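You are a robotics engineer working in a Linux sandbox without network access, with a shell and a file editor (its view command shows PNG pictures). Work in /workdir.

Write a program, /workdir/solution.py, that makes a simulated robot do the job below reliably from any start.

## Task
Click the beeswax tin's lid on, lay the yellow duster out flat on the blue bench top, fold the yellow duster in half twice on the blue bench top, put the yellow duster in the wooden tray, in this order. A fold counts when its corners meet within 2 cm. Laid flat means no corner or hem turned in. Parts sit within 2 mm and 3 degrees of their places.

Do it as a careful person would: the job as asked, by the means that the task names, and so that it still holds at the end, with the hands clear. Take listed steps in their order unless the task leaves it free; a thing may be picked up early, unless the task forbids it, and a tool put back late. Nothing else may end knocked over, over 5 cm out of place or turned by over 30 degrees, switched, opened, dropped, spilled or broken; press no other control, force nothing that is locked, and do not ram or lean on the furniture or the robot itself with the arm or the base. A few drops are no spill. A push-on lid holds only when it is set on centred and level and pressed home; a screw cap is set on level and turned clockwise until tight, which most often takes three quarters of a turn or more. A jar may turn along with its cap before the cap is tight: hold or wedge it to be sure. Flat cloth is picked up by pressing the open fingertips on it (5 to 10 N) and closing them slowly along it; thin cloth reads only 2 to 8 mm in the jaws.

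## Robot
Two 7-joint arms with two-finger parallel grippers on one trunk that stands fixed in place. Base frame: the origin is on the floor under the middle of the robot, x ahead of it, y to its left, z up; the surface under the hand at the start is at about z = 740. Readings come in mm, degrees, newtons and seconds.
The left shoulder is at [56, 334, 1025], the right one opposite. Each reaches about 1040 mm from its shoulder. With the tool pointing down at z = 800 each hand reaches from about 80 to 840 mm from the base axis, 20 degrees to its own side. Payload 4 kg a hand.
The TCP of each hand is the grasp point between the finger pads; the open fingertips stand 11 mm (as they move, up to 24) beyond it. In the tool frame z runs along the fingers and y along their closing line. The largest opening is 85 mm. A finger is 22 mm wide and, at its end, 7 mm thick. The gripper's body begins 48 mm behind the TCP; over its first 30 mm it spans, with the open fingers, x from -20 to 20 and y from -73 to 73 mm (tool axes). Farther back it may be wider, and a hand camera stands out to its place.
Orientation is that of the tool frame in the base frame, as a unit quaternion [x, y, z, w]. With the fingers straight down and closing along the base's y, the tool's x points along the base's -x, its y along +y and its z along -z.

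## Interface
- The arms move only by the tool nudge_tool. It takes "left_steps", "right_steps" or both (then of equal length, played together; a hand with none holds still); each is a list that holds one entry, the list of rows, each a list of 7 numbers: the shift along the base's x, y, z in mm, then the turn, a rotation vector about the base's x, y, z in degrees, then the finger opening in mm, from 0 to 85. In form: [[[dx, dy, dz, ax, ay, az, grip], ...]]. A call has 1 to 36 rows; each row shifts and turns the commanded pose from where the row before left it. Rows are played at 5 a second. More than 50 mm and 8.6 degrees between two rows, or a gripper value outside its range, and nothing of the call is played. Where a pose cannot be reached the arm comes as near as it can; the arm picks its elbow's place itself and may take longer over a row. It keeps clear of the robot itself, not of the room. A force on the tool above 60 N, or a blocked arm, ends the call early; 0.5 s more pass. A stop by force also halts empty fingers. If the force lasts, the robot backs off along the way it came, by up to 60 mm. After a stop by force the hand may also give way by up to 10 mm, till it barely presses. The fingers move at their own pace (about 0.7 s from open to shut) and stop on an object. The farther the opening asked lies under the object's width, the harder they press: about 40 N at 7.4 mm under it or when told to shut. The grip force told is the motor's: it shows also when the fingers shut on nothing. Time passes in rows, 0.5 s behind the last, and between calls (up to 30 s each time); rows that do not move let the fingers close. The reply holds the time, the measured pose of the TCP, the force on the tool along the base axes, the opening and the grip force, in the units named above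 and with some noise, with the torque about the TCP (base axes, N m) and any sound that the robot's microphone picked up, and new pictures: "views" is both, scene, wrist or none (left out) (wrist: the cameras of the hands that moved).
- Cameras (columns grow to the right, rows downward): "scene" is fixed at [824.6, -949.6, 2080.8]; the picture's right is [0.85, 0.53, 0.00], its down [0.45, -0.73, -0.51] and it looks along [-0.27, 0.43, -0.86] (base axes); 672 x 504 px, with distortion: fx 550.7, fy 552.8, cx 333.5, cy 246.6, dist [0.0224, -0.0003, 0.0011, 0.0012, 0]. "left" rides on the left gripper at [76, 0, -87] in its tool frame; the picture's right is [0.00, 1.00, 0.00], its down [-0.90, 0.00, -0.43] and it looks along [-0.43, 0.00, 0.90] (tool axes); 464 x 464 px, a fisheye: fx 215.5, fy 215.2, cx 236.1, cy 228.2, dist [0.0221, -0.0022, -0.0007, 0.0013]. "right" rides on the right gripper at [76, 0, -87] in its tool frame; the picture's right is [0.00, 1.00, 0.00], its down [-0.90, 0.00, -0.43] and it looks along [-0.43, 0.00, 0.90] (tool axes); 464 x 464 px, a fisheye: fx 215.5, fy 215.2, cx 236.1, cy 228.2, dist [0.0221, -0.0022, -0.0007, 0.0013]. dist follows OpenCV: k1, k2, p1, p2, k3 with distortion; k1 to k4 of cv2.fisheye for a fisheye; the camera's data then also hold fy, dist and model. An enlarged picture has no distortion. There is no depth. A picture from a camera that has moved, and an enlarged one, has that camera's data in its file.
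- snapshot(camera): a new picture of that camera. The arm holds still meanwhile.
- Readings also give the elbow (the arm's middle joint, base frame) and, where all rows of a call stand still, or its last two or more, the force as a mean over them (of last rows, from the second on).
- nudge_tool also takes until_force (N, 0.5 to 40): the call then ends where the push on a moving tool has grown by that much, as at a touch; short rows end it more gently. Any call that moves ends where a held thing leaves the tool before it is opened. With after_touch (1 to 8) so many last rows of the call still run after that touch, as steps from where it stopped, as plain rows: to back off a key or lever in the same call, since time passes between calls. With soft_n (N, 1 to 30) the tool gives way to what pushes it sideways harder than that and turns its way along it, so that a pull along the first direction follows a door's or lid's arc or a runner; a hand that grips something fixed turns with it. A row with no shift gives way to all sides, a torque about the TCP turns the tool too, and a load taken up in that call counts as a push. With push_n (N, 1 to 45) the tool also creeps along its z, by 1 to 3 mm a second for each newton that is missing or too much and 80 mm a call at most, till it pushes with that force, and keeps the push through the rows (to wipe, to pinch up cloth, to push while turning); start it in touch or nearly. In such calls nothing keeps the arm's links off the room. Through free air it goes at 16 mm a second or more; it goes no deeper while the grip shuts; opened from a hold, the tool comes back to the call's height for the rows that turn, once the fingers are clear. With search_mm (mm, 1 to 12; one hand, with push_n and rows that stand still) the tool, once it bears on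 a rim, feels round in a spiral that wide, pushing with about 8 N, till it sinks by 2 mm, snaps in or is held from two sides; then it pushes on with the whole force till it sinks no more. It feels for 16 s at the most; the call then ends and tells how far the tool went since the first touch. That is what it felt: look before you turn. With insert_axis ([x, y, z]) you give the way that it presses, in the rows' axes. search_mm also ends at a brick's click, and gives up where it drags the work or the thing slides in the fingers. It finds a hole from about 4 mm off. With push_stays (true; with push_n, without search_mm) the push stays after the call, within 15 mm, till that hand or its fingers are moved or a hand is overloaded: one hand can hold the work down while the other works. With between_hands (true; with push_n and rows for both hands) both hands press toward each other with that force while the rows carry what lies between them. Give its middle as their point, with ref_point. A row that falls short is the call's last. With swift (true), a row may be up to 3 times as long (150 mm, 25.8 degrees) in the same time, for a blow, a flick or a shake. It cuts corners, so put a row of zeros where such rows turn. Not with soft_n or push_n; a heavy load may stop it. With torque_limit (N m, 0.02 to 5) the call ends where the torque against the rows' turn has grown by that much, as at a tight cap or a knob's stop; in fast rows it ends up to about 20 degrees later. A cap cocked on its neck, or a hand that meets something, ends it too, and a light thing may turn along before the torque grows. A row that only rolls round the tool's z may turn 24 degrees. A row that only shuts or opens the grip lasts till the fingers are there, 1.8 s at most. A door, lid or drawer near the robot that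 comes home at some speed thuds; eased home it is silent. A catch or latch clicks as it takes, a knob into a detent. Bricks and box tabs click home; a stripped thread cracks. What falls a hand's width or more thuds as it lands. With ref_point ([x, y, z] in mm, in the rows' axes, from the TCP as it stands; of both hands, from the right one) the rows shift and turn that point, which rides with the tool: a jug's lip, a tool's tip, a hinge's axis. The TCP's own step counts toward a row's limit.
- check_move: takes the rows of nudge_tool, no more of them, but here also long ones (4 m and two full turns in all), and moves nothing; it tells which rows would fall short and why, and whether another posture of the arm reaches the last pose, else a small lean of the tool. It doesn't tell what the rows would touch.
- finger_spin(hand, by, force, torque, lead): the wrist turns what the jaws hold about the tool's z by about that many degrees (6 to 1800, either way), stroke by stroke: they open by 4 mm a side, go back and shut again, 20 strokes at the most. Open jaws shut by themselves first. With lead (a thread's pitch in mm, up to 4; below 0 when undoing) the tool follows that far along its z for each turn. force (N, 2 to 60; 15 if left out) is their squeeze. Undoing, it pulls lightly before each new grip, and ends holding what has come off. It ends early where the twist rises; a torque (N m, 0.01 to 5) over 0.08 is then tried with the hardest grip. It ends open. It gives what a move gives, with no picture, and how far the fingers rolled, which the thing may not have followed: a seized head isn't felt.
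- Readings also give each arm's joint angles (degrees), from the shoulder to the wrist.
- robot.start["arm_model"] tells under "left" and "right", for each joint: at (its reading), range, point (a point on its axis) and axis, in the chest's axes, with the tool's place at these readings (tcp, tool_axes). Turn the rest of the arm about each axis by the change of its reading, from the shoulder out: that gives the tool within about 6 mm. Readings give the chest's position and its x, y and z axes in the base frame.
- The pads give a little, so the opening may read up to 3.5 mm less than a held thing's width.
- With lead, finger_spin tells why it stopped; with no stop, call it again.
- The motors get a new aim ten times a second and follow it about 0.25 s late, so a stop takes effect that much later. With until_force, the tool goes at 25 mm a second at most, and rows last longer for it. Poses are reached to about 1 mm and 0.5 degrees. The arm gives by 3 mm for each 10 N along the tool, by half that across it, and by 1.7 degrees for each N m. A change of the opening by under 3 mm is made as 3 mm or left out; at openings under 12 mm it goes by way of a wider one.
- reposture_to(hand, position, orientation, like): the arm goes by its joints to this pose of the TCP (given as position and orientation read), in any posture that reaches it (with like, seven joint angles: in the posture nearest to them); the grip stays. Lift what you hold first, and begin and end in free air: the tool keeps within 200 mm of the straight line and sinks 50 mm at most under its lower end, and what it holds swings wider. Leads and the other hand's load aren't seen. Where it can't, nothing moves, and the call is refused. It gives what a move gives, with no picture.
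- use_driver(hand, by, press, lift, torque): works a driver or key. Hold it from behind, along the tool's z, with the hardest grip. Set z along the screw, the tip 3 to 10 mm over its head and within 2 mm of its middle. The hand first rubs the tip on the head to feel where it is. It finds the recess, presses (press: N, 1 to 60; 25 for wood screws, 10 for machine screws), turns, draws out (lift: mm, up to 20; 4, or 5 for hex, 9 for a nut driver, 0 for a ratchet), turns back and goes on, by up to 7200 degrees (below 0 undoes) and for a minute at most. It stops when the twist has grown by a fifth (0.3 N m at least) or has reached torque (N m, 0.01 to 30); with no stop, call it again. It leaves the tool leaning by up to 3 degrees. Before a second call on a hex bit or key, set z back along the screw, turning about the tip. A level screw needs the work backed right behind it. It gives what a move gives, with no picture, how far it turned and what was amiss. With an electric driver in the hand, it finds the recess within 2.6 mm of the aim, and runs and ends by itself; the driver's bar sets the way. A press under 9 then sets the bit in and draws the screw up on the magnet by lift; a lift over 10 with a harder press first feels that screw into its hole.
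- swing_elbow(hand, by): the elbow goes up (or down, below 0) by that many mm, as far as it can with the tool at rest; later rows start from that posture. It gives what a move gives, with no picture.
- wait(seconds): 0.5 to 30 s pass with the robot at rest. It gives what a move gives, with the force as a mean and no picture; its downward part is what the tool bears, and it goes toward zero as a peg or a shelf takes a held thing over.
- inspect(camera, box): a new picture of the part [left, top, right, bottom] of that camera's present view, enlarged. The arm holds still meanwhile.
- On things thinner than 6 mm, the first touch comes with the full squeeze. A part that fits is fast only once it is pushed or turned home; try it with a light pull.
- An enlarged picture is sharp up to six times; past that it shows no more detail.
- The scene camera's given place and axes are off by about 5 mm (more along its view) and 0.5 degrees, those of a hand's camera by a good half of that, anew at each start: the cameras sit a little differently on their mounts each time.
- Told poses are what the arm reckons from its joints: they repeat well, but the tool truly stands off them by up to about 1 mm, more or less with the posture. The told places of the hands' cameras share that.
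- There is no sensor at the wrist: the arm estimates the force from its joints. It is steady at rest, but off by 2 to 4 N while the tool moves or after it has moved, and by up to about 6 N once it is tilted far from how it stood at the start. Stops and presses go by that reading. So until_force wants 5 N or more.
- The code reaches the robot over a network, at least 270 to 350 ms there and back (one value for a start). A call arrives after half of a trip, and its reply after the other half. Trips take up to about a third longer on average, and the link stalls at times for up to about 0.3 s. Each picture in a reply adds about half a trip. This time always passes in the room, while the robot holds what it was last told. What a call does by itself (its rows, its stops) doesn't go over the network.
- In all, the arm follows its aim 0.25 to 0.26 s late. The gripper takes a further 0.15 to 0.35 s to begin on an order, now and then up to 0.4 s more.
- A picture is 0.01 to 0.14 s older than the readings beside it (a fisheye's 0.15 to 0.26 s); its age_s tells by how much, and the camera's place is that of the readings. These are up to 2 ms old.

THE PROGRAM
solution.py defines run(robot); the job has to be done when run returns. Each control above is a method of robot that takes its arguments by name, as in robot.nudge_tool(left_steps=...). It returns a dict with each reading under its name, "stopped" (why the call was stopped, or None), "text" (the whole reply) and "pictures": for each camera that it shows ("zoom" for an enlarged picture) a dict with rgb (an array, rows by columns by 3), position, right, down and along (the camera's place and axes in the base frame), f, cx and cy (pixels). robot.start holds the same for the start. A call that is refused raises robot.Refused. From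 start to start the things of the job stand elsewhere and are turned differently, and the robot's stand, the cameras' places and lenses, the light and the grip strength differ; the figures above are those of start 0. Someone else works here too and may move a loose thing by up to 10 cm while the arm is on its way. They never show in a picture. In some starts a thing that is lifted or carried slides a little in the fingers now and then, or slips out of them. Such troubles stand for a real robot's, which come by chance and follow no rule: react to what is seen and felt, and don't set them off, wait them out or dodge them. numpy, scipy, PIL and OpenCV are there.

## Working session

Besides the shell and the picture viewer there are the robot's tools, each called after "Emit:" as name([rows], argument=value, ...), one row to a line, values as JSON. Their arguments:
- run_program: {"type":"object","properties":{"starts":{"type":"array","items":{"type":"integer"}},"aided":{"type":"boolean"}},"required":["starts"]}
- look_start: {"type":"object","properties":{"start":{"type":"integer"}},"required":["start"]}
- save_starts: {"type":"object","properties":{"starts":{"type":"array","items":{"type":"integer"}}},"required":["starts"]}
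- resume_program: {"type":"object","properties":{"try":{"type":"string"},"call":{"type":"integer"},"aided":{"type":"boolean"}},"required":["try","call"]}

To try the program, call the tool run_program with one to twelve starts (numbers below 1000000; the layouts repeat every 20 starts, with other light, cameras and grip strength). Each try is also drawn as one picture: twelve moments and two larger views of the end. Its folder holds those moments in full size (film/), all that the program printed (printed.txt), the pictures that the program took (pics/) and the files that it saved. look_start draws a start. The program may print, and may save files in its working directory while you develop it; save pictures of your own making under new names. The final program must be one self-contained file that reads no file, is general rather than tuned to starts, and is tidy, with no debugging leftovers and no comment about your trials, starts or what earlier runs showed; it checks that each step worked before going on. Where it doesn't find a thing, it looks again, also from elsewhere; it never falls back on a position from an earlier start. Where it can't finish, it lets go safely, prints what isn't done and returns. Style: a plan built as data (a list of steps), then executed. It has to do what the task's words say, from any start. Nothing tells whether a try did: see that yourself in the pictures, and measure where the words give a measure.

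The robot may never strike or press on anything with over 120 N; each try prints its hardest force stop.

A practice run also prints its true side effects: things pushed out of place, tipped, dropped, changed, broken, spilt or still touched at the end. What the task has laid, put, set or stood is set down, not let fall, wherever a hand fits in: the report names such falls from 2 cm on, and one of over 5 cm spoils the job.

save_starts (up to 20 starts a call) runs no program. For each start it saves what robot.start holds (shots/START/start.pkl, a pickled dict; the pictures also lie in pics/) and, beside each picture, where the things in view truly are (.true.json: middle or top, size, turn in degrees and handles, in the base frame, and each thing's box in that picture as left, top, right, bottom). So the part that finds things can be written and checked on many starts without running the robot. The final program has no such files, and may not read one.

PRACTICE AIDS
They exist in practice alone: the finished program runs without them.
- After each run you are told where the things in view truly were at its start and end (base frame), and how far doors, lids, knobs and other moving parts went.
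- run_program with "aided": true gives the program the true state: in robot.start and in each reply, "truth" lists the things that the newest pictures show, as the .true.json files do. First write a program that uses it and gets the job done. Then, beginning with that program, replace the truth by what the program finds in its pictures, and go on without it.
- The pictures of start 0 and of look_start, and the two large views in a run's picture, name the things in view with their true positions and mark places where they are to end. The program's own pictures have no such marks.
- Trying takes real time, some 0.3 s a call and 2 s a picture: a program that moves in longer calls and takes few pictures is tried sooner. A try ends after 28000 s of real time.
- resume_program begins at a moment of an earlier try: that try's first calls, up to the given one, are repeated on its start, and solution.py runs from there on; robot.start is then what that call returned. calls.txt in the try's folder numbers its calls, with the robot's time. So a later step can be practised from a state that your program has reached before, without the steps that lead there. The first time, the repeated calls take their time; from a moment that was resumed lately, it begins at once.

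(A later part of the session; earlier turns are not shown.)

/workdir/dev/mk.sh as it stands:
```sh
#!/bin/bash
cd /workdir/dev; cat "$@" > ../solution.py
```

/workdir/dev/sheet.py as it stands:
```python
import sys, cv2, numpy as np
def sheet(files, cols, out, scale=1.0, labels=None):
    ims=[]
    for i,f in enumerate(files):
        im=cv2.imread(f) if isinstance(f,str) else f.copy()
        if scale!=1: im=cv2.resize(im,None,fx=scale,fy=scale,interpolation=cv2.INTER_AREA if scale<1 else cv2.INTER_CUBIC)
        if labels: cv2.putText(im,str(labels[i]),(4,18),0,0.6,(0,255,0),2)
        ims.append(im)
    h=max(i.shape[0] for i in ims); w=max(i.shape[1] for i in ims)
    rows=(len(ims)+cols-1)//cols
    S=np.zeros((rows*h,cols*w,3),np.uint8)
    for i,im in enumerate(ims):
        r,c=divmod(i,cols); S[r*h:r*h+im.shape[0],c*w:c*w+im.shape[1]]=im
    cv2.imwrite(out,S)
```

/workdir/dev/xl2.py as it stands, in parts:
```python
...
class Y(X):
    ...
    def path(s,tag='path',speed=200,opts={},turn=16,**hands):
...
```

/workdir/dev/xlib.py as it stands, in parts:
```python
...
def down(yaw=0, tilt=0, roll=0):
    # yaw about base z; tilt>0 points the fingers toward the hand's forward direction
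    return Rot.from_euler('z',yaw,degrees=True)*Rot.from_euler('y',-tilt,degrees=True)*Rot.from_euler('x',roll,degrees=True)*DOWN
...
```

View /workdir/runs/006_start7/film.png

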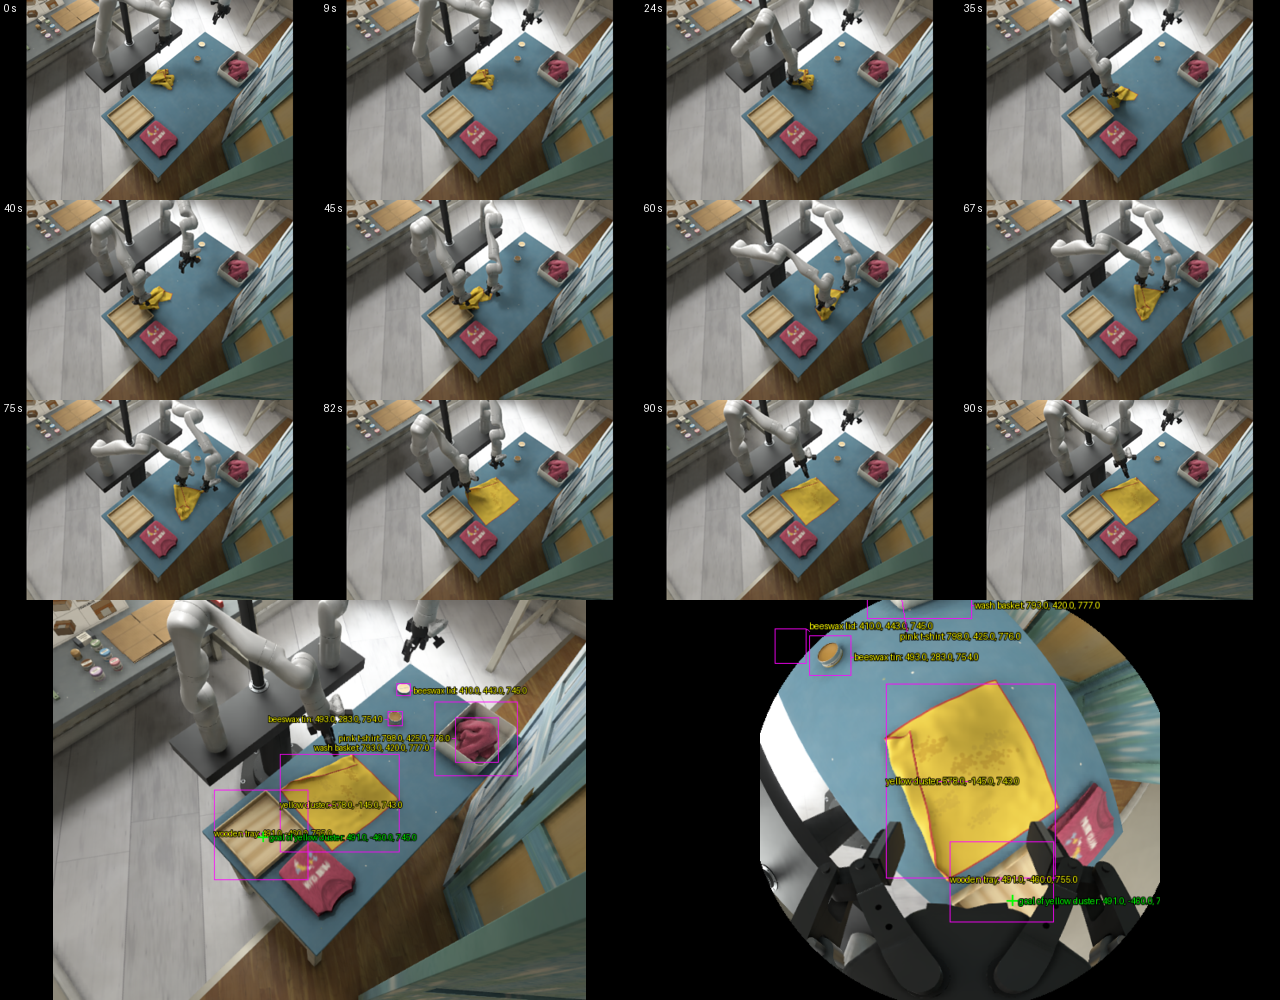

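```bash
cd /workdir/dev
cat > core.py <<'E'
"""Close the beeswax tin, lay the duster flat, fold it twice and put it in the tray.

Lengths are in mm and angles in degrees, in the robot's base frame.
"""
from collections import namedtuple

import cv2
import numpy as np
from scipy.spatial.transform import Rotation

HANDS = ("left", "right")
SIDE = {"left": 1, "right": -1}
SHOULDER = {"left": np.array([60.0, 330.0, 1025.0]), "right": np.array([60.0, -330.0, 1025.0])}
UP = np.array([0.0, 0.0, 1.0])
FINGER = 23.0           # from the TCP to the ends of the shut fingers
WRIST = 333.0           # from there back to the wrist
REACH = (285.0, 705.0)  # comfortable distances of the wrist from its shoulder
CAMERA = np.array([76.0, 0.0, -110.0])  # hand camera from the fingertips, in tool axes
BENCH = 740.0           # height of the bench top


class Setback(Exception):
    """An attempt went wrong in a way that a fresh look and another try may mend."""


# ---------------------------------------------------------------- geometry

def norm(v):
    return np.linalg.norm(v, axis=-1)


def unit(v):
    return np.asarray(v, float) / max(norm(v), 1e-9)


def heading(angle):
    return np.array([np.cos(np.radians(angle)), np.sin(np.radians(angle))])


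def azimuth(v):
    return float(np.degrees(np.arctan2(v[1], v[0])))


def wrap(angle):
    return (angle + 180.0) % 360.0 - 180.0


def across(v):
    """The vector turned a quarter turn to the left."""
    return np.array([-v[1], v[0]])


def above(xy, height):
    return np.array([xy[0], xy[1], BENCH + height])


class Pose(namedtuple("Pose", "tip yaw lean")):
    """A hand's pose: where its fingertips are, the azimuth of its camera's side,
    and the level vector (in degrees) by which its fingers lean off straight down."""

    def rotation(self):
        tilt = Rotation.from_rotvec([self.lean[1], -self.lean[0], 0.0], degrees=True)
        return tilt * Rotation.from_euler("xz", [180.0, self.yaw], degrees=True)

    def tcp(self):
        return self.tip - self.rotation().apply([0.0, 0.0, FINGER])

    def shifted(self, by):
        return Pose(self.tip + by, self.yaw, self.lean)

    def towards(self, other, share):
        return Pose(*(a + (b - a) * share for a, b in zip(self, other)))


def outward(hand, point):
    """Azimuth from the shoulder to a point; the wrist's roll is centred with the camera on this side."""
    return azimuth(point[:2] - SHOULDER[hand][:2])


def overreach(hand, tip, lean):
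    angle = np.radians(norm(lean))
    wrist = tip - WRIST * np.r_[np.sin(angle) * unit(lean), -np.cos(angle)]
    distance = norm(wrist - SHOULDER[hand])
    return max(distance - REACH[1], REACH[0] - distance, 0.0)


def free_pose(hand, tip, yaw, least=0.0):
    """The most upright pose that reaches a point with ease, leaning along the arm."""
    way = heading(outward(hand, tip))
    least = max(least, (tip[2] - 1030.0) / 4.5)
    leans = sorted(np.arange(least if least > 0 else -25.0, 66.0), key=abs)
    return Pose(tip, yaw, way * min(leans, key=lambda a: overreach(hand, tip, way * a)))


def level_pose(hand, tip, yaw):
    """The most upright pose that reaches a point with both fingertips equally high, or None."""
    for angle in sorted(range(-24, 25, 2), key=abs):
        if overreach(hand, tip, heading(yaw) * angle) == 0:
            return Pose(tip, yaw, heading(yaw) * angle)
    return None


def yaw_for(hand, point, closing, then=0.0):
    """The yaw that closes the jaws along a direction and leaves room to turn on by `then`."""
    centre = outward(hand, point) - then / 2
    return centre + (azimuth(closing) - centre) % 180.0 - 90.0


# ---------------------------------------------------------------- moving

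class Arms:
    """The robot's two arms, moved through lists of poses."""

    def __init__(self, robot):
        self.robot = robot
        self.state = dict(robot.start)
        self.opening = {hand: 85.0 for hand in HANDS}

    def call(self, control, **arguments):
        reply = getattr(self.robot, control)(**arguments)
        self.state.update(reply)
        return reply

    def gap(self, hand):
        return self.state[hand + "_finger_gap"]

    def pose(self, hand):
        rotation = Rotation.from_quat(self.state[hand + "_orientation"])
        along = rotation.apply(UP)
        tip = np.array(self.state[hand + "_position"]) + FINGER * along
        lean = unit(along[:2]) * np.degrees(np.arccos(np.clip(-along[2], -1, 1)))
        yaw = azimuth((rotation * Pose(tip, 0.0, lean).rotation().inv()).apply([1.0, 0.0, 0.0]))
        centre = outward(hand, tip)
        return Pose(tip, centre + wrap(yaw - centre), lean)

    def rows(self, paths, speed, turn):
        """Rows that lead each hand through its poses, the hands keeping in step."""
        now = {hand: self.pose(hand) for hand in paths}
        rows = {hand: [] for hand in paths}
        legs = [dict(zip(paths, poses)) for poses in zip(*paths.values())]
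        for leg, pace in zip(legs, np.broadcast_to(speed, len(legs))):
            count = 1
            for hand, goal in leg.items():
                tilt = norm(goal.lean - now[hand].lean)
                swing = np.hypot(goal.yaw - now[hand].yaw, tilt)
                count = max(count, 5 * norm(goal.tip - now[hand].tip) / pace, swing / turn, tilt / 8)
            shares = np.linspace(0, 1, int(np.ceil(count)) + 1)
            for hand, goal in leg.items():
                poses = [now[hand].towards(goal, share) for share in shares]
                for a, b in zip(poses, poses[1:]):
                    spin = (b.rotation() * a.rotation().inv()).as_rotvec(degrees=True)
                    rows[hand].append([*(b.tcp() - a.tcp()), *spin, self.opening[hand]])
                now[hand] = goal
        return rows

    @staticmethod
    def steps(rows, part=slice(None)):
        return {hand + "_steps": [np.round(own[part], 3).tolist()] for hand, own in rows.items()}

    def play(self, rows, **options):
        every = np.concatenate(list(rows.values()))
        if norm(every[:, :3]).max() > 49.5 or norm(every[:, 3:6]).max() > 8.5:
            options["swift"] = True
        for first in range(0, len(every) // len(rows), 36):
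            reply = self.call("nudge_tool", **self.steps(rows, slice(first, first + 36)), **options)
            if reply["stopped"]:
                break
        return reply

    def move(self, paths, speed=200.0, turn=8.0):
        """Move through free air; a move that is cut short is a setback."""
        reply = self.play(self.rows(paths, speed, turn))
        miss = max(norm(self.pose(hand).tip - path[-1].tip) for hand, path in paths.items())
        if reply["stopped"] or miss > 20:
            raise Setback(reply["stopped"] or "an arm fell short of its goal")

    def stay(self, hands, count=1, opening=None, **options):
        """Rows that stand still, to press or to work the fingers."""
        if opening is not None:
            self.opening.update(dict.fromkeys(hands, opening))
        return self.play({hand: [[0.0] * 6 + [self.opening[hand]]] * count for hand in hands}, **options)


# ---------------------------------------------------------------- cameras

def project(picture, points):
    """Pixel coordinates of points in the base frame."""
    axes = np.array([picture["right"], picture["down"], picture["along"]])
    local = (points - np.asarray(picture["position"])) @ axes.T
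    k = picture.get("dist")
    if picture.get("model") == "fisheye":
        radius = norm(local[..., :2]) + 1e-9
        angle = np.arctan2(radius, local[..., 2])
        scale = angle * np.polyval([k[3], k[2], k[1], k[0], 1.0], angle ** 2) / radius
    else:
        scale = 1.0 / np.maximum(local[..., 2], 1e-3)
        if picture.get("model") == "radial":
            scale = scale * np.polyval([k[1], k[0], 1.0], (norm(local[..., :2]) * scale) ** 2)
    focal = [picture["f"], picture.get("fy", picture["f"])]
    return local[..., :2] * scale[..., None] * focal + [picture["cx"], picture["cy"]]
E
cat > dbg.py <<'E'


# ======== development only
import os, pickle, time, inspect as _insp
np.set_printoptions(precision=1, suppress=True, linewidth=200)
LOG=open('log.txt','w'); TRUTH={}; COUNT=[0,0]
def log(*a): print(*a,file=LOG,flush=True)
def save(p,name):
    COUNT[0]+=1; n=f'x{COUNT[0]:03d}_{name}'
    if isinstance(p,dict): cv2.imwrite(n+'.png',p['rgb'][...,::-1]); pickle.dump((p,dict(TRUTH)),open(n+'.pkl','wb'))
    else: cv2.imwrite(n+'.png',p[...,::-1])
    log('   saved',n)
def corners(): return np.array(TRUTH['yellow duster']['own_corners'])
def cloth():
    t=TRUTH.get('yellow duster')
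    if t: log('   cloth',np.array(t['own_corners']).astype(int).tolist(),t['top_z'],t['lies_open'])
_call=Arms.call
def _logged(self,control,**kw):
    for t in self.state.get('truth') or []: TRUTH.setdefault(t['name'],t)
    who=next((f.function for f in _insp.stack(0)[1:] if f.function not in ('call','play','move','stay','<lambda>','<listcomp>','<dictcomp>')),'')
    rep=_call(self,control,**kw); COUNT[1]+=1; L=self.state
    for t in rep.get('truth') or []: TRUTH[t['name']]=t
    if control not in ('snapshot','inspect'):
        log(f"[{who}] t={L['time']} #{COUNT[1]} real={time.time()%10000:.0f}",*[f"{h[0]}:{L[h+'_position']} F{L[h+'_force']} g{L[h+'_finger_gap']}/{L[h+'_grip_force']}" for h in HANDS],*[np.round(L[h+'_joint angles']).astype(int) for h in HANDS])
        for l in rep.get('text','').split('\n'):
            if not l.startswith(('left_','right_','chest','time')) and l.strip() and 'allow a turn' not in l: log('     >',l[:260])
    return rep
Arms.call=_logged
def xsnap(A,cam,name=None):
    p=A.call('snapshot',camera=cam)['pictures'][cam]
    if name: save(p,name)
    return p
def xzoom(A,cam,pic,P,half,name):
    u=project(pic,np.array(P,float)); p=A.call('inspect',camera=cam,box=[int(u[0]-half),int(max(u[1]-half,0)),int(u[0]+half),int(u[1]+half)])['pictures']['zoom']; save(p,name); return p
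E
cat > x6.py <<'E'
PARK={'left':np.array([450,380,1000.]),'right':np.array([450,-430,1000.])}
def xlook(A,h,at,name,height=310,half=130):
    o='left' if h=='right' else 'right'; at=np.array(at[:2],float); yaw=outward(h,at)
    p=free_pose(h,above(at-heading(yaw)*60,height),yaw); A.opening[h]=85
    A.move({h:[p],o:[free_pose(o,PARK[o],outward(o,PARK[o]))]},240,16)
    pic=xsnap(A,h); xzoom(A,h,pic,above(at,0),half,name); cloth()
def xpinch(A,grabs,opening=34,inset=13,force=7,then={},pre=True):
    P={}
    for h,(tip,inward) in grabs.items():
        c=tip[:2]+inward*inset; P[h]=level_pose(h,above(c,6),yaw_for(h,c,inward,then.get(h,0))); A.opening[h]=opening
    A.move({h:[p.shifted(UP*60),p] for h,p in P.items()},[240,120],16)
    A.stay(grabs,4,push_n=force)
    if pre: A.play({h:[[*(grabs[h][1]*opening/6),0,0,0,0,opening]]*3 for h in grabs},push_n=force)
    A.stay(grabs,1,0,push_n=force); cloth()
    return {h:A.pose(h) for h in grabs}
def xrelease(A,outs,style,opening=34):
    if style==0:
        A.stay(outs,1,opening)
    if style==1:
        A.opening.update(dict.fromkeys(outs,opening)); A.play({h:[[*(o*opening/6),0,0,0,0,opening]]*3 for h,o in outs.items()})
    cloth()
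    A.move({h:[A.pose(h).shifted(np.r_[o*15,15]),A.pose(h).shifted(np.r_[o*20,80])] for h,o in outs.items()},[80,200]); cloth()
def xcorners(C,i,j):
    # inward bisectors of corners i, j of one edge
    u=unit((C[j]-C[i])[:2]); n=across(u); n*=np.sign(n@(C.mean(0)-C[i])[:2]); return {'left':(C[i],unit(n+u)),'right':(C[j],unit(n-u))},u,n
E
cat > e6.py <<'E'
def run(robot):
    A=Arms(robot); xsnap(A,'right'); C=corners()
    g,u,n=xcorners(C,1,2)
    P=xpinch(A,g,then={'left':-90,'right':90}); L=norm(P['left'].tip-P['right'].tip)-3; log('L',L)
    y0=-40; turn=wrap(-90-azimuth(u))
    yaw={'left':P['left'].yaw-90+turn,'right':P['right'].yaw+90+turn}
    def W(x,z,h): return free_pose(h,above([x,y0+SIDE[h]*L/2],z),yaw[h])
    A.move({h:[P[h].shifted(np.r_[-30,0,100]),W(740,380,h),W(810,345,h),W(720,300,h),W(420,30,h)] for h in HANDS},200); cloth()
    A.move({h:[W(405,6,h)] for h in HANDS},100); cloth()
    for h in HANDS: xzoom(A,h,xsnap(A,h),A.pose(h).tip,70,'held')
    xrelease(A,{h:unit([-1,SIDE[h]]) for h in HANDS},1)
    xlook(A,'right',corners().mean(0),'flat')
    C=corners(); g,u,n=xcorners(C,1,2)
    P=xpinch(A,g,then={'left':90,'right':-90}); L=norm(P['left'].tip-P['right'].tip)-3; log('L',L)
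    C=corners(); T={'left':C[0][:2]+30*unit(-n+u),'right':C[3][:2]+30*unit(-n-u)}
    def F(h,s,z): return free_pose(h,above(P[h].tip[:2]+(T[h]-P[h].tip[:2])*s,z),P[h].yaw+SIDE[h]*90*min(1,s*1.2))
    A.move({h:[F(h,0.08,45),F(h,0.3,110),F(h,0.5,125),F(h,0.75,85)] for h in HANDS},150); cloth()
    for h in HANDS: xsnap(A,h,'arc')
    C=corners(); T={'left':C[0][:2]+30*unit(-n+u),'right':C[3][:2]+30*unit(-n-u)}
    A.move({h:[F(h,0.93,35),F(h,1,8)] for h in HANDS},100); cloth()
    for h in HANDS: xzoom(A,h,xsnap(A,h),A.pose(h).tip,70,'held')
    xrelease(A,{'left':unit(n-u),'right':unit(n+u)},1)
    xlook(A,'right',corners().mean(0),'half')
E
./mk.sh core.py dbg.py x6.py e6.py; python3 -c "
exec(open('core.py').read())
p=Pose(np.array([500,0,800.]),30.,np.array([20.,0])); print(p.rotation().apply([[1,0,0],[0,0,1]]),p.tcp()); print(yaw_for('left',np.array([500,100.]),heading(-45),90), yaw_for('left',np.array([500,100.]),heading(-135),-90))"
```

```text
[[ 8.13797681e-01  5.00000000e-01  2.96198133e-01]
 [ 3.42020143e-01 -8.32667268e-17 -9.39692621e-01]] [4.92133537e+02 1.91513472e-15 8.21612930e+02]
-135.0 -44.99999999999999
```

Emit:
resume_program(try="runs/006_start7", call=29, aided=true)

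```text
start 7: the program crashed; ended at 138 s after 21 calls; force stops 0; side effects: duster is still touched; picture: runs/009_start7/film.png
truly, at the start (base frame, mm): beeswax tin middle [493.0, 283.0, 754.0], turned -9.0 degrees; beeswax lid middle [410.0, 443.0, 745.0], turned 58.0 degrees; yellow duster middle [425.0, -65.0, 759.0], its own corners [[462.0, -10.0, 741.0], [544.0, -85.0, 741.0], [397.0, -27.0, 789.0], [397.0, 20.0, 741.0]], 22% lying open; blue bench top top [628.0, -10.0, 740.0], turned -90.0 degrees; duster tray top [491.0, -460.0, 745.0], turned -91.0 degrees; pink t-shirt middle [798.0, 425.0, 776.0], its own corners (two of the hem, then the upper outer ends) [[728.0, 423.0, 746.0], [789.0, 424.0, 746.0], [828.0, 329.0, 745.0], [741.0, 506.0, 749.0]], the middle of its top edge [883.0, 427.0, 747.0], 19% lying open; wash basket middle [793.0, 420.0, 777.0], turned -90.0 degrees
truly, at the end (base frame, mm): beeswax tin middle [493.0, 283.0, 754.0], turned -9.0 degrees; beeswax lid middle [410.0, 443.0, 745.0], turned 58.0 degrees; yellow duster middle [608.0, 83.0, 773.0], its own corners [[696.0, 37.0, 773.0], [530.0, 71.0, 868.0], [625.0, -9.0, 854.0], [595.0, 25.0, 754.0]], 28% lying open; blue bench top top [628.0, -10.0, 740.0], turned -90.0 degrees; duster tray top [491.0, -460.0, 745.0], turned -91.0 degrees
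Traceback (most recent call last):
  File "solution.py", line 276, in run
    A.move({h:[F(h,0.08,45),F(h,0.3,110),F(h,0.5,125),F(h,0.75,85)] for h in HANDS},150); cloth()
    ~~~~~~^^^^^^^^^^^^^^^^^^^^^^^^^^^^^^^^^^^^^^^^^^^^^^^^^^^^^^^^^^^^^^^^^^^^^^^^^^^^^^
  File "solution.py", line 175, in move
    raise Setback(reply["stopped"] or "an arm fell short of its goal")
<run_path>.Setback: stopped in row 9 (left hand): the arm was blocked (hand on the other arm); the commanded pose is now the measured one
```

```bash
cd /workdir; ls runs; ls runs/009_start7; cat runs/009_start7/log.txt | cut -c1-260 | tail -70
```

```text
002_start0
003_start0
004_start1
004_start2
004_start3
004_start4
005_start0
005_start1
005_start2
005_start3
005_start4
005_start5
005_start6
005_start7
006_start0
006_start1
006_start2
006_start3
006_start4
006_start5
006_start6
006_start7
007_start7
008_start2
008_start4
008_start7
009_start7
calls.txt
film
film.png
log.txt
pics
printed.txt
solution.py
x001_held.pkl
x001_held.png
x002_held.pkl
x002_held.png
x003_flat.pkl
x003_flat.png
[xpinch] t=95.2 #2 real=1401 l:[737.5, 0.8, 768.3] F[1.1, -1.3, 0.6] g33.9/0.1 r:[711.2, -314.1, 770.7] F[-0.7, 0.6, 3.0] g33.9/0.1 [22 71 -7 37  2 62 26] [ -7  64 -22  55  22  64  30]
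[xpinch] t=96.9 #3 real=1408 l:[739.3, 0.2, 766.2] F[-0.8, -0.6, 7.3] g34.5/0.9 r:[710.6, -314.7, 766.2] F[-1.1, 0.7, 2.4] g33.9/0.1 [22 71 -7 36  1 62 26] [ -7  64 -22  55  22  64  30]
[xpinch] t=98.3 #4 real=1414 l:[727.4, -9.8, 765.1] F[0.0, 1.8, 2.9] g35.1/0.5 r:[700.2, -303.1, 763.8] F[1.1, -1.6, 3.6] g34.8/0.0 [23 70 -7 40  2 59 25] [ -6  63 -21  59  22  62  28]
[xpinch] t=104.2 #5 real=1438 l:[726.9, -12.8, 767.2] F[-1.0, -0.1, 7.4] g2.1/6.0 r:[700.6, -301.1, 765.4] F[-1.9, -0.5, 7.8] g1.2/1.6 [23 70 -7 40  1 60 25] [ -6  63 -21  59  22  61  28]
   cloth [[539, 8, 751], [730, -17, 747], [704, -303, 741], [414, -293, 755]] 762.0 0.85
L 283.1410446448718
[run] t=112.3 #6 real=1481 l:[418.1, 103.0, 785.8] F[2.2, -0.7, -0.2] g2.1/5.6 r:[419.8, -180.9, 787.2] F[-0.1, 0.0, -0.6] g0.3/0.1 [ 20  39 -19 110  22  35  82] [ -3  41 -37 116  41  37  76]
   cloth [[735, 68, 751], [417, 102, 765], [655, -7, 741], [600, 40, 745]] 781.0 0.38
[run] t=113.5 #7 real=1489 l:[405.5, 101.0, 769.0] F[0.3, -2.8, 1.3] g2.1/6.0 r:[404.8, -181.7, 769.1] F[0.4, 0.3, -0.1] g0.3/0.1 [ 21  40 -18 112  22  31  80] [  0  42 -34 119  44  32  72]
   cloth [[712, 66, 749], [405, 100, 747], [654, -8, 741], [590, 39, 744]] 780.0 0.39
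   saved x001_held
   saved x002_held
[xrelease] t=117.0 #12 real=1509 l:[393.1, 113.0, 768.6] F[1.4, -2.9, 0.4] g33.9/0.0 r:[393.1, -194.1, 768.9] F[0.3, 0.7, -1.0] g34.5/0.0 [ 21  39 -17 115  23  29  80] [ -1  40 -33 122  45  30  72]
   cloth [[709, 66, 749], [400, 103, 745], [654, -33, 741], [588, 38, 742]] 780.0 0.41
[xrelease] t=118.7 #13 real=1515 l:[379.3, 128.1, 849.5] F[-0.5, -0.3, -1.6] g33.9/0.1 r:[378.9, -208.3, 848.8] F[-0.4, -0.9, -1.6] g34.5/0.0 [ 14  28 -24 115  17  40  85] [-13  30 -46 121  33  42  83]
   cloth [[709, 66, 749], [393, 105, 751], [654, -33, 741], [588, 38, 742]] 780.0 0.41
[xlook] t=122.1 #14 real=1522 l:[450.3, 379.9, 1022.3] F[0.0, -0.4, 0.1] g33.9/0.1 r:[535.2, 8.2, 1073.0] F[-0.4, -0.1, -0.7] g85.2/0.1 [ 0 13 10 96 -2 71  3] [ 26  37 -21  51  13  89  -7]
   saved x003_flat
   cloth [[709, 66, 749], [393, 105, 751], [654, -33, 741], [588, 38, 742]] 780.0 0.41
[xpinch] t=126.2 #17 real=1534 l:[405.1, 108.1, 769.2] F[3.1, -1.1, -0.9] g33.9/0.0 r:[649.9, -20.8, 768.7] F[-1.0, -0.4, -0.6] g33.6/0.0 [ 26  39 -10 113  14  29  28] [ 23  65 -14  50  14  66 -17]
[xpinch] t=127.9 #18 real=1543 l:[406.2, 108.6, 764.7] F[0.5, -0.2, 7.3] g34.8/1.1 r:[650.6, -20.3, 764.4] F[-1.5, -1.6, 5.8] g33.9/0.1 [ 26  39 -10 114  14  28  27] [ 22  66 -14  50  14  66 -17]
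[xpinch] t=129.3 #19 real=1547 l:[420.2, 113.0, 763.4] F[-1.4, -0.9, 4.4] g35.7/0.7 r:[646.4, -5.6, 763.1] F[0.5, -2.6, 5.9] g35.1/0.7 [ 24  40 -10 111  14  29  29] [ 24  66 -14  48  14  66 -19]
[xpinch] t=135.3 #20 real=1580 l:[422.6, 113.0, 766.2] F[-0.1, -0.3, 7.5] g3.6/5.3 r:[646.0, -2.3, 765.2] F[-0.8, 0.7, 6.4] g2.7/5.2 [ 24  40 -10 111  14  30  29] [ 24  66 -14  48  14  66 -19]
   cloth [[706, 65, 750], [425, 103, 759], [645, -3, 744], [589, 38, 743]] 781.0 0.38
L 248.4438461193555
[run] t=138.0 #21 real=1598 l:[520.1, 78.2, 876.7] F[-1.6, -1.6, 2.5] g2.4/3.6 r:[627.7, -8.8, 876.3] F[0.2, -0.9, -1.0] g2.7/5.1 [28 36 -2 89  3 51  2] [ 26  60  -6  40   2  84 -59]
     > left hand out of reach, approached as far as the arm can: row 9 (row 9: the arm would meet the other arm; short by 12.0 mm and 4.0 degrees)
     > right hand out of reach, approached as far as the arm can: row 9 (row 9: the arm would meet the other arm; short by 4.0 mm and 4.0 degrees)
     > stops so far: 1
     > stopped in row 9 (left hand): the arm was blocked (hand on the other arm); the commanded pose is now the measured one
```

```bash
cd /workdir/dev; cat core.py; cat dbg.py; cat x6.py; cat e6.py; cat mk.sh; cat multi.py show.py
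```

```text
"""Close the beeswax tin, lay the duster flat, fold it twice and put it in the tray.

Lengths are in mm and angles in degrees, in the robot's base frame.
"""
from collections import namedtuple

import cv2
import numpy as np
from scipy.spatial.transform import Rotation

HANDS = ("left", "right")
SIDE = {"left": 1, "right": -1}
SHOULDER = {"left": np.array([60.0, 330.0, 1025.0]), "right": np.array([60.0, -330.0, 1025.0])}
UP = np.array([0.0, 0.0, 1.0])
FINGER = 23.0           # from the TCP to the ends of the shut fingers
WRIST = 333.0           # from there back to the wrist
REACH = (285.0, 705.0)  # comfortable distances of the wrist from its shoulder
CAMERA = np.array([76.0, 0.0, -110.0])  # hand camera from the fingertips, in tool axes
BENCH = 740.0           # height of the bench top


class Setback(Exception):
    """An attempt went wrong in a way that a fresh look and another try may mend."""


# ---------------------------------------------------------------- geometry

def norm(v):
    return np.linalg.norm(v, axis=-1)


def unit(v):
    return np.asarray(v, float) / max(norm(v), 1e-9)


def heading(angle):
    return np.array([np.cos(np.radians(angle)), np.sin(np.radians(angle))])


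def azimuth(v):
    return float(np.degrees(np.arctan2(v[1], v[0])))


def wrap(angle):
    return (angle + 180.0) % 360.0 - 180.0


def across(v):
    """The vector turned a quarter turn to the left."""
    return np.array([-v[1], v[0]])


def above(xy, height):
    return np.array([xy[0], xy[1], BENCH + height])


class Pose(namedtuple("Pose", "tip yaw lean")):
    """A hand's pose: where its fingertips are, the azimuth of its camera's side,
    and the level vector (in degrees) by which its fingers lean off straight down."""

    def rotation(self):
        tilt = Rotation.from_rotvec([self.lean[1], -self.lean[0], 0.0], degrees=True)
        return tilt * Rotation.from_euler("xz", [180.0, self.yaw], degrees=True)

    def tcp(self):
        return self.tip - self.rotation().apply([0.0, 0.0, FINGER])

    def shifted(self, by):
        return Pose(self.tip + by, self.yaw, self.lean)

    def towards(self, other, share):
        return Pose(*(a + (b - a) * share for a, b in zip(self, other)))


def outward(hand, point):
    """Azimuth from the shoulder to a point; the wrist's roll is centred with the camera on this side."""
    return azimuth(point[:2] - SHOULDER[hand][:2])


def overreach(hand, tip, lean):
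    angle = np.radians(norm(lean))
    wrist = tip - WRIST * np.r_[np.sin(angle) * unit(lean), -np.cos(angle)]
    distance = norm(wrist - SHOULDER[hand])
    return max(distance - REACH[1], REACH[0] - distance, 0.0)


def free_pose(hand, tip, yaw, least=0.0):
    """The most upright pose that reaches a point with ease, leaning along the arm."""
    way = heading(outward(hand, tip))
    least = max(least, (tip[2] - 1030.0) / 4.5)
    leans = sorted(np.arange(least if least > 0 else -25.0, 66.0), key=abs)
    return Pose(tip, yaw, way * min(leans, key=lambda a: overreach(hand, tip, way * a)))


def level_pose(hand, tip, yaw):
    """The most upright pose that reaches a point with both fingertips equally high, or None."""
    for angle in sorted(range(-24, 25, 2), key=abs):
        if overreach(hand, tip, heading(yaw) * angle) == 0:
            return Pose(tip, yaw, heading(yaw) * angle)
    return None


def yaw_for(hand, point, closing, then=0.0):
    """The yaw that closes the jaws along a direction and leaves room to turn on by `then`."""
    centre = outward(hand, point) - then / 2
    return centre + (azimuth(closing) - centre) % 180.0 - 90.0


# ---------------------------------------------------------------- moving

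class Arms:
    """The robot's two arms, moved through lists of poses."""

    def __init__(self, robot):
        self.robot = robot
        self.state = dict(robot.start)
        self.opening = {hand: 85.0 for hand in HANDS}

    def call(self, control, **arguments):
        reply = getattr(self.robot, control)(**arguments)
        self.state.update(reply)
        return reply

    def gap(self, hand):
        return self.state[hand + "_finger_gap"]

    def pose(self, hand):
        rotation = Rotation.from_quat(self.state[hand + "_orientation"])
        along = rotation.apply(UP)
        tip = np.array(self.state[hand + "_position"]) + FINGER * along
        lean = unit(along[:2]) * np.degrees(np.arccos(np.clip(-along[2], -1, 1)))
        yaw = azimuth((rotation * Pose(tip, 0.0, lean).rotation().inv()).apply([1.0, 0.0, 0.0]))
        centre = outward(hand, tip)
        return Pose(tip, centre + wrap(yaw - centre), lean)

    def rows(self, paths, speed, turn):
        """Rows that lead each hand through its poses, the hands keeping in step."""
        now = {hand: self.pose(hand) for hand in paths}
        rows = {hand: [] for hand in paths}
        legs = [dict(zip(paths, poses)) for poses in zip(*paths.values())]
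        for leg, pace in zip(legs, np.broadcast_to(speed, len(legs))):
            count = 1
            for hand, goal in leg.items():
                tilt = norm(goal.lean - now[hand].lean)
                swing = np.hypot(goal.yaw - now[hand].yaw, tilt)
                count = max(count, 5 * norm(goal.tip - now[hand].tip) / pace, swing / turn, tilt / 8)
            shares = np.linspace(0, 1, int(np.ceil(count)) + 1)
            for hand, goal in leg.items():
                poses = [now[hand].towards(goal, share) for share in shares]
                for a, b in zip(poses, poses[1:]):
                    spin = (b.rotation() * a.rotation().inv()).as_rotvec(degrees=True)
                    rows[hand].append([*(b.tcp() - a.tcp()), *spin, self.opening[hand]])
                now[hand] = goal
        return rows

    @staticmethod
    def steps(rows, part=slice(None)):
        return {hand + "_steps": [np.round(own[part], 3).tolist()] for hand, own in rows.items()}

    def play(self, rows, **options):
        every = np.concatenate(list(rows.values()))
        if norm(every[:, :3]).max() > 49.5 or norm(every[:, 3:6]).max() > 8.5:
            options["swift"] = True
        for first in range(0, len(every) // len(rows), 36):
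            reply = self.call("nudge_tool", **self.steps(rows, slice(first, first + 36)), **options)
            if reply["stopped"]:
                break
        return reply

    def move(self, paths, speed=200.0, turn=8.0):
        """Move through free air; a move that is cut short is a setback."""
        reply = self.play(self.rows(paths, speed, turn))
        miss = max(norm(self.pose(hand).tip - path[-1].tip) for hand, path in paths.items())
        if reply["stopped"] or miss > 20:
            raise Setback(reply["stopped"] or "an arm fell short of its goal")

    def stay(self, hands, count=1, opening=None, **options):
        """Rows that stand still, to press or to work the fingers."""
        if opening is not None:
            self.opening.update(dict.fromkeys(hands, opening))
        return self.play({hand: [[0.0] * 6 + [self.opening[hand]]] * count for hand in hands}, **options)


# ---------------------------------------------------------------- cameras

def project(picture, points):
    """Pixel coordinates of points in the base frame."""
    axes = np.array([picture["right"], picture["down"], picture["along"]])
    local = (points - np.asarray(picture["position"])) @ axes.T
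    k = picture.get("dist")
    if picture.get("model") == "fisheye":
        radius = norm(local[..., :2]) + 1e-9
        angle = np.arctan2(radius, local[..., 2])
        scale = angle * np.polyval([k[3], k[2], k[1], k[0], 1.0], angle ** 2) / radius
    else:
        scale = 1.0 / np.maximum(local[..., 2], 1e-3)
        if picture.get("model") == "radial":
            scale = scale * np.polyval([k[1], k[0], 1.0], (norm(local[..., :2]) * scale) ** 2)
    focal = [picture["f"], picture.get("fy", picture["f"])]
    return local[..., :2] * scale[..., None] * focal + [picture["cx"], picture["cy"]]


# ======== development only
import os, pickle, time, inspect as _insp
np.set_printoptions(precision=1, suppress=True, linewidth=200)
LOG=open('log.txt','w'); TRUTH={}; COUNT=[0,0]
def log(*a): print(*a,file=LOG,flush=True)
def save(p,name):
    COUNT[0]+=1; n=f'x{COUNT[0]:03d}_{name}'
    if isinstance(p,dict): cv2.imwrite(n+'.png',p['rgb'][...,::-1]); pickle.dump((p,dict(TRUTH)),open(n+'.pkl','wb'))
    else: cv2.imwrite(n+'.png',p[...,::-1])
    log('   saved',n)
def corners(): return np.array(TRUTH['yellow duster']['own_corners'])
def cloth():
    t=TRUTH.get('yellow duster')
    if t: log('   cloth',np.array(t['own_corners']).astype(int).tolist(),t['top_z'],t['lies_open'])
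_call=Arms.call
def _logged(self,control,**kw):
    for t in self.state.get('truth') or []: TRUTH.setdefault(t['name'],t)
    who=next((f.function for f in _insp.stack(0)[1:] if f.function not in ('call','play','move','stay','<lambda>','<listcomp>','<dictcomp>')),'')
    rep=_call(self,control,**kw); COUNT[1]+=1; L=self.state
    for t in rep.get('truth') or []: TRUTH[t['name']]=t
    if control not in ('snapshot','inspect'):
        log(f"[{who}] t={L['time']} #{COUNT[1]} real={time.time()%10000:.0f}",*[f"{h[0]}:{L[h+'_position']} F{L[h+'_force']} g{L[h+'_finger_gap']}/{L[h+'_grip_force']}" for h in HANDS],*[np.round(L[h+'_joint angles']).astype(int) for h in HANDS])
        for l in rep.get('text','').split('\n'):
            if not l.startswith(('left_','right_','chest','time')) and l.strip() and 'allow a turn' not in l: log('     >',l[:260])
    return rep
Arms.call=_logged
def xsnap(A,cam,name=None):
    p=A.call('snapshot',camera=cam)['pictures'][cam]
    if name: save(p,name)
    return p
def xzoom(A,cam,pic,P,half,name):
    u=project(pic,np.array(P,float)); p=A.call('inspect',camera=cam,box=[int(u[0]-half),int(max(u[1]-half,0)),int(u[0]+half),int(u[1]+half)])['pictures']['zoom']; save(p,name); return p
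PARK={'left':np.array([450,380,1000.]),'right':np.array([450,-430,1000.])}
def xlook(A,h,at,name,height=310,half=130):
    o='left' if h=='right' else 'right'; at=np.array(at[:2],float); yaw=outward(h,at)
    p=free_pose(h,above(at-heading(yaw)*60,height),yaw); A.opening[h]=85
    A.move({h:[p],o:[free_pose(o,PARK[o],outward(o,PARK[o]))]},240,16)
    pic=xsnap(A,h); xzoom(A,h,pic,above(at,0),half,name); cloth()
def xpinch(A,grabs,opening=34,inset=13,force=7,then={},pre=True):
    P={}
    for h,(tip,inward) in grabs.items():
        c=tip[:2]+inward*inset; P[h]=level_pose(h,above(c,6),yaw_for(h,c,inward,then.get(h,0))); A.opening[h]=opening
    A.move({h:[p.shifted(UP*60),p] for h,p in P.items()},[240,120],16)
    A.stay(grabs,4,push_n=force)
    if pre: A.play({h:[[*(grabs[h][1]*opening/6),0,0,0,0,opening]]*3 for h in grabs},push_n=force)
    A.stay(grabs,1,0,push_n=force); cloth()
    return {h:A.pose(h) for h in grabs}
def xrelease(A,outs,style,opening=34):
    if style==0:
        A.stay(outs,1,opening)
    if style==1:
        A.opening.update(dict.fromkeys(outs,opening)); A.play({h:[[*(o*opening/6),0,0,0,0,opening]]*3 for h,o in outs.items()})
    cloth()
    A.move({h:[A.pose(h).shifted(np.r_[o*15,15]),A.pose(h).shifted(np.r_[o*20,80])] for h,o in outs.items()},[80,200]); cloth()
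def xcorners(C,i,j):
    # inward bisectors of corners i, j of one edge
    u=unit((C[j]-C[i])[:2]); n=across(u); n*=np.sign(n@(C.mean(0)-C[i])[:2]); return {'left':(C[i],unit(n+u)),'right':(C[j],unit(n-u))},u,n
def run(robot):
    A=Arms(robot); xsnap(A,'right'); C=corners()
    g,u,n=xcorners(C,1,2)
    P=xpinch(A,g,then={'left':-90,'right':90}); L=norm(P['left'].tip-P['right'].tip)-3; log('L',L)
    y0=-40; turn=wrap(-90-azimuth(u))
    yaw={'left':P['left'].yaw-90+turn,'right':P['right'].yaw+90+turn}
    def W(x,z,h): return free_pose(h,above([x,y0+SIDE[h]*L/2],z),yaw[h])
    A.move({h:[P[h].shifted(np.r_[-30,0,100]),W(740,380,h),W(810,345,h),W(720,300,h),W(420,30,h)] for h in HANDS},200); cloth()
    A.move({h:[W(405,6,h)] for h in HANDS},100); cloth()
    for h in HANDS: xzoom(A,h,xsnap(A,h),A.pose(h).tip,70,'held')
    xrelease(A,{h:unit([-1,SIDE[h]]) for h in HANDS},1)
    xlook(A,'right',corners().mean(0),'flat')
    C=corners(); g,u,n=xcorners(C,1,2)
    P=xpinch(A,g,then={'left':90,'right':-90}); L=norm(P['left'].tip-P['right'].tip)-3; log('L',L)
    C=corners(); T={'left':C[0][:2]+30*unit(-n+u),'right':C[3][:2]+30*unit(-n-u)}
    def F(h,s,z): return free_pose(h,above(P[h].tip[:2]+(T[h]-P[h].tip[:2])*s,z),P[h].yaw+SIDE[h]*90*min(1,s*1.2))
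    A.move({h:[F(h,0.08,45),F(h,0.3,110),F(h,0.5,125),F(h,0.75,85)] for h in HANDS},150); cloth()
    for h in HANDS: xsnap(A,h,'arc')
    C=corners(); T={'left':C[0][:2]+30*unit(-n+u),'right':C[3][:2]+30*unit(-n-u)}
    A.move({h:[F(h,0.93,35),F(h,1,8)] for h in HANDS},100); cloth()
    for h in HANDS: xzoom(A,h,xsnap(A,h),A.pose(h).tip,70,'held')
    xrelease(A,{'left':unit(n-u),'right':unit(n+u)},1)
    xlook(A,'right',corners().mean(0),'half')
#!/bin/bash
cd /workdir/dev; cat "$@" > ../solution.py
import sys,glob,os
from sheet import sheet
# multi.py RUN cols scale pat1 pat2 ...
ds=sorted(glob.glob('/workdir/runs/%s_start*'%sys.argv[1]),key=lambda d:int(d.split('start')[-1]))
f=[];l=[]
for d in ds:
    for pat in sys.argv[4:]:
        for a in sorted(glob.glob(d+'/'+pat)): f.append(a); l.append(d.split('start')[-1]+':'+os.path.basename(a)[:-4])
sheet(f,int(sys.argv[2]),'/workdir/dev/s.png',float(sys.argv[3]),l); print(len(f))
import sys,glob,os
from sheet import sheet
d=sorted(glob.glob('/workdir/runs/%s*'%sys.argv[1]))[-1] if len(sys.argv)>1 and sys.argv[1]!='last' else sorted(glob.glob('/workdir/runs/*'))[-1]
pat=sys.argv[2] if len(sys.argv)>2 else 'x*.png'
cols=int(sys.argv[3]) if len(sys.argv)>3 else 4
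sc=float(sys.argv[4]) if len(sys.argv)>4 else 1
f=sorted(glob.glob(d+'/'+pat))
if len(sys.argv)>5: f=eval('f['+sys.argv[5]+']')
sheet(f,cols,'/workdir/dev/s.png',sc,[os.path.basename(a)[:-4] for a in f]); print(d,len(f))
```

```bash
cd /workdir/dev; python3 show.py 009 'x*.png' 3 0.9
```

```text
/workdir/runs/009_start7 3
```

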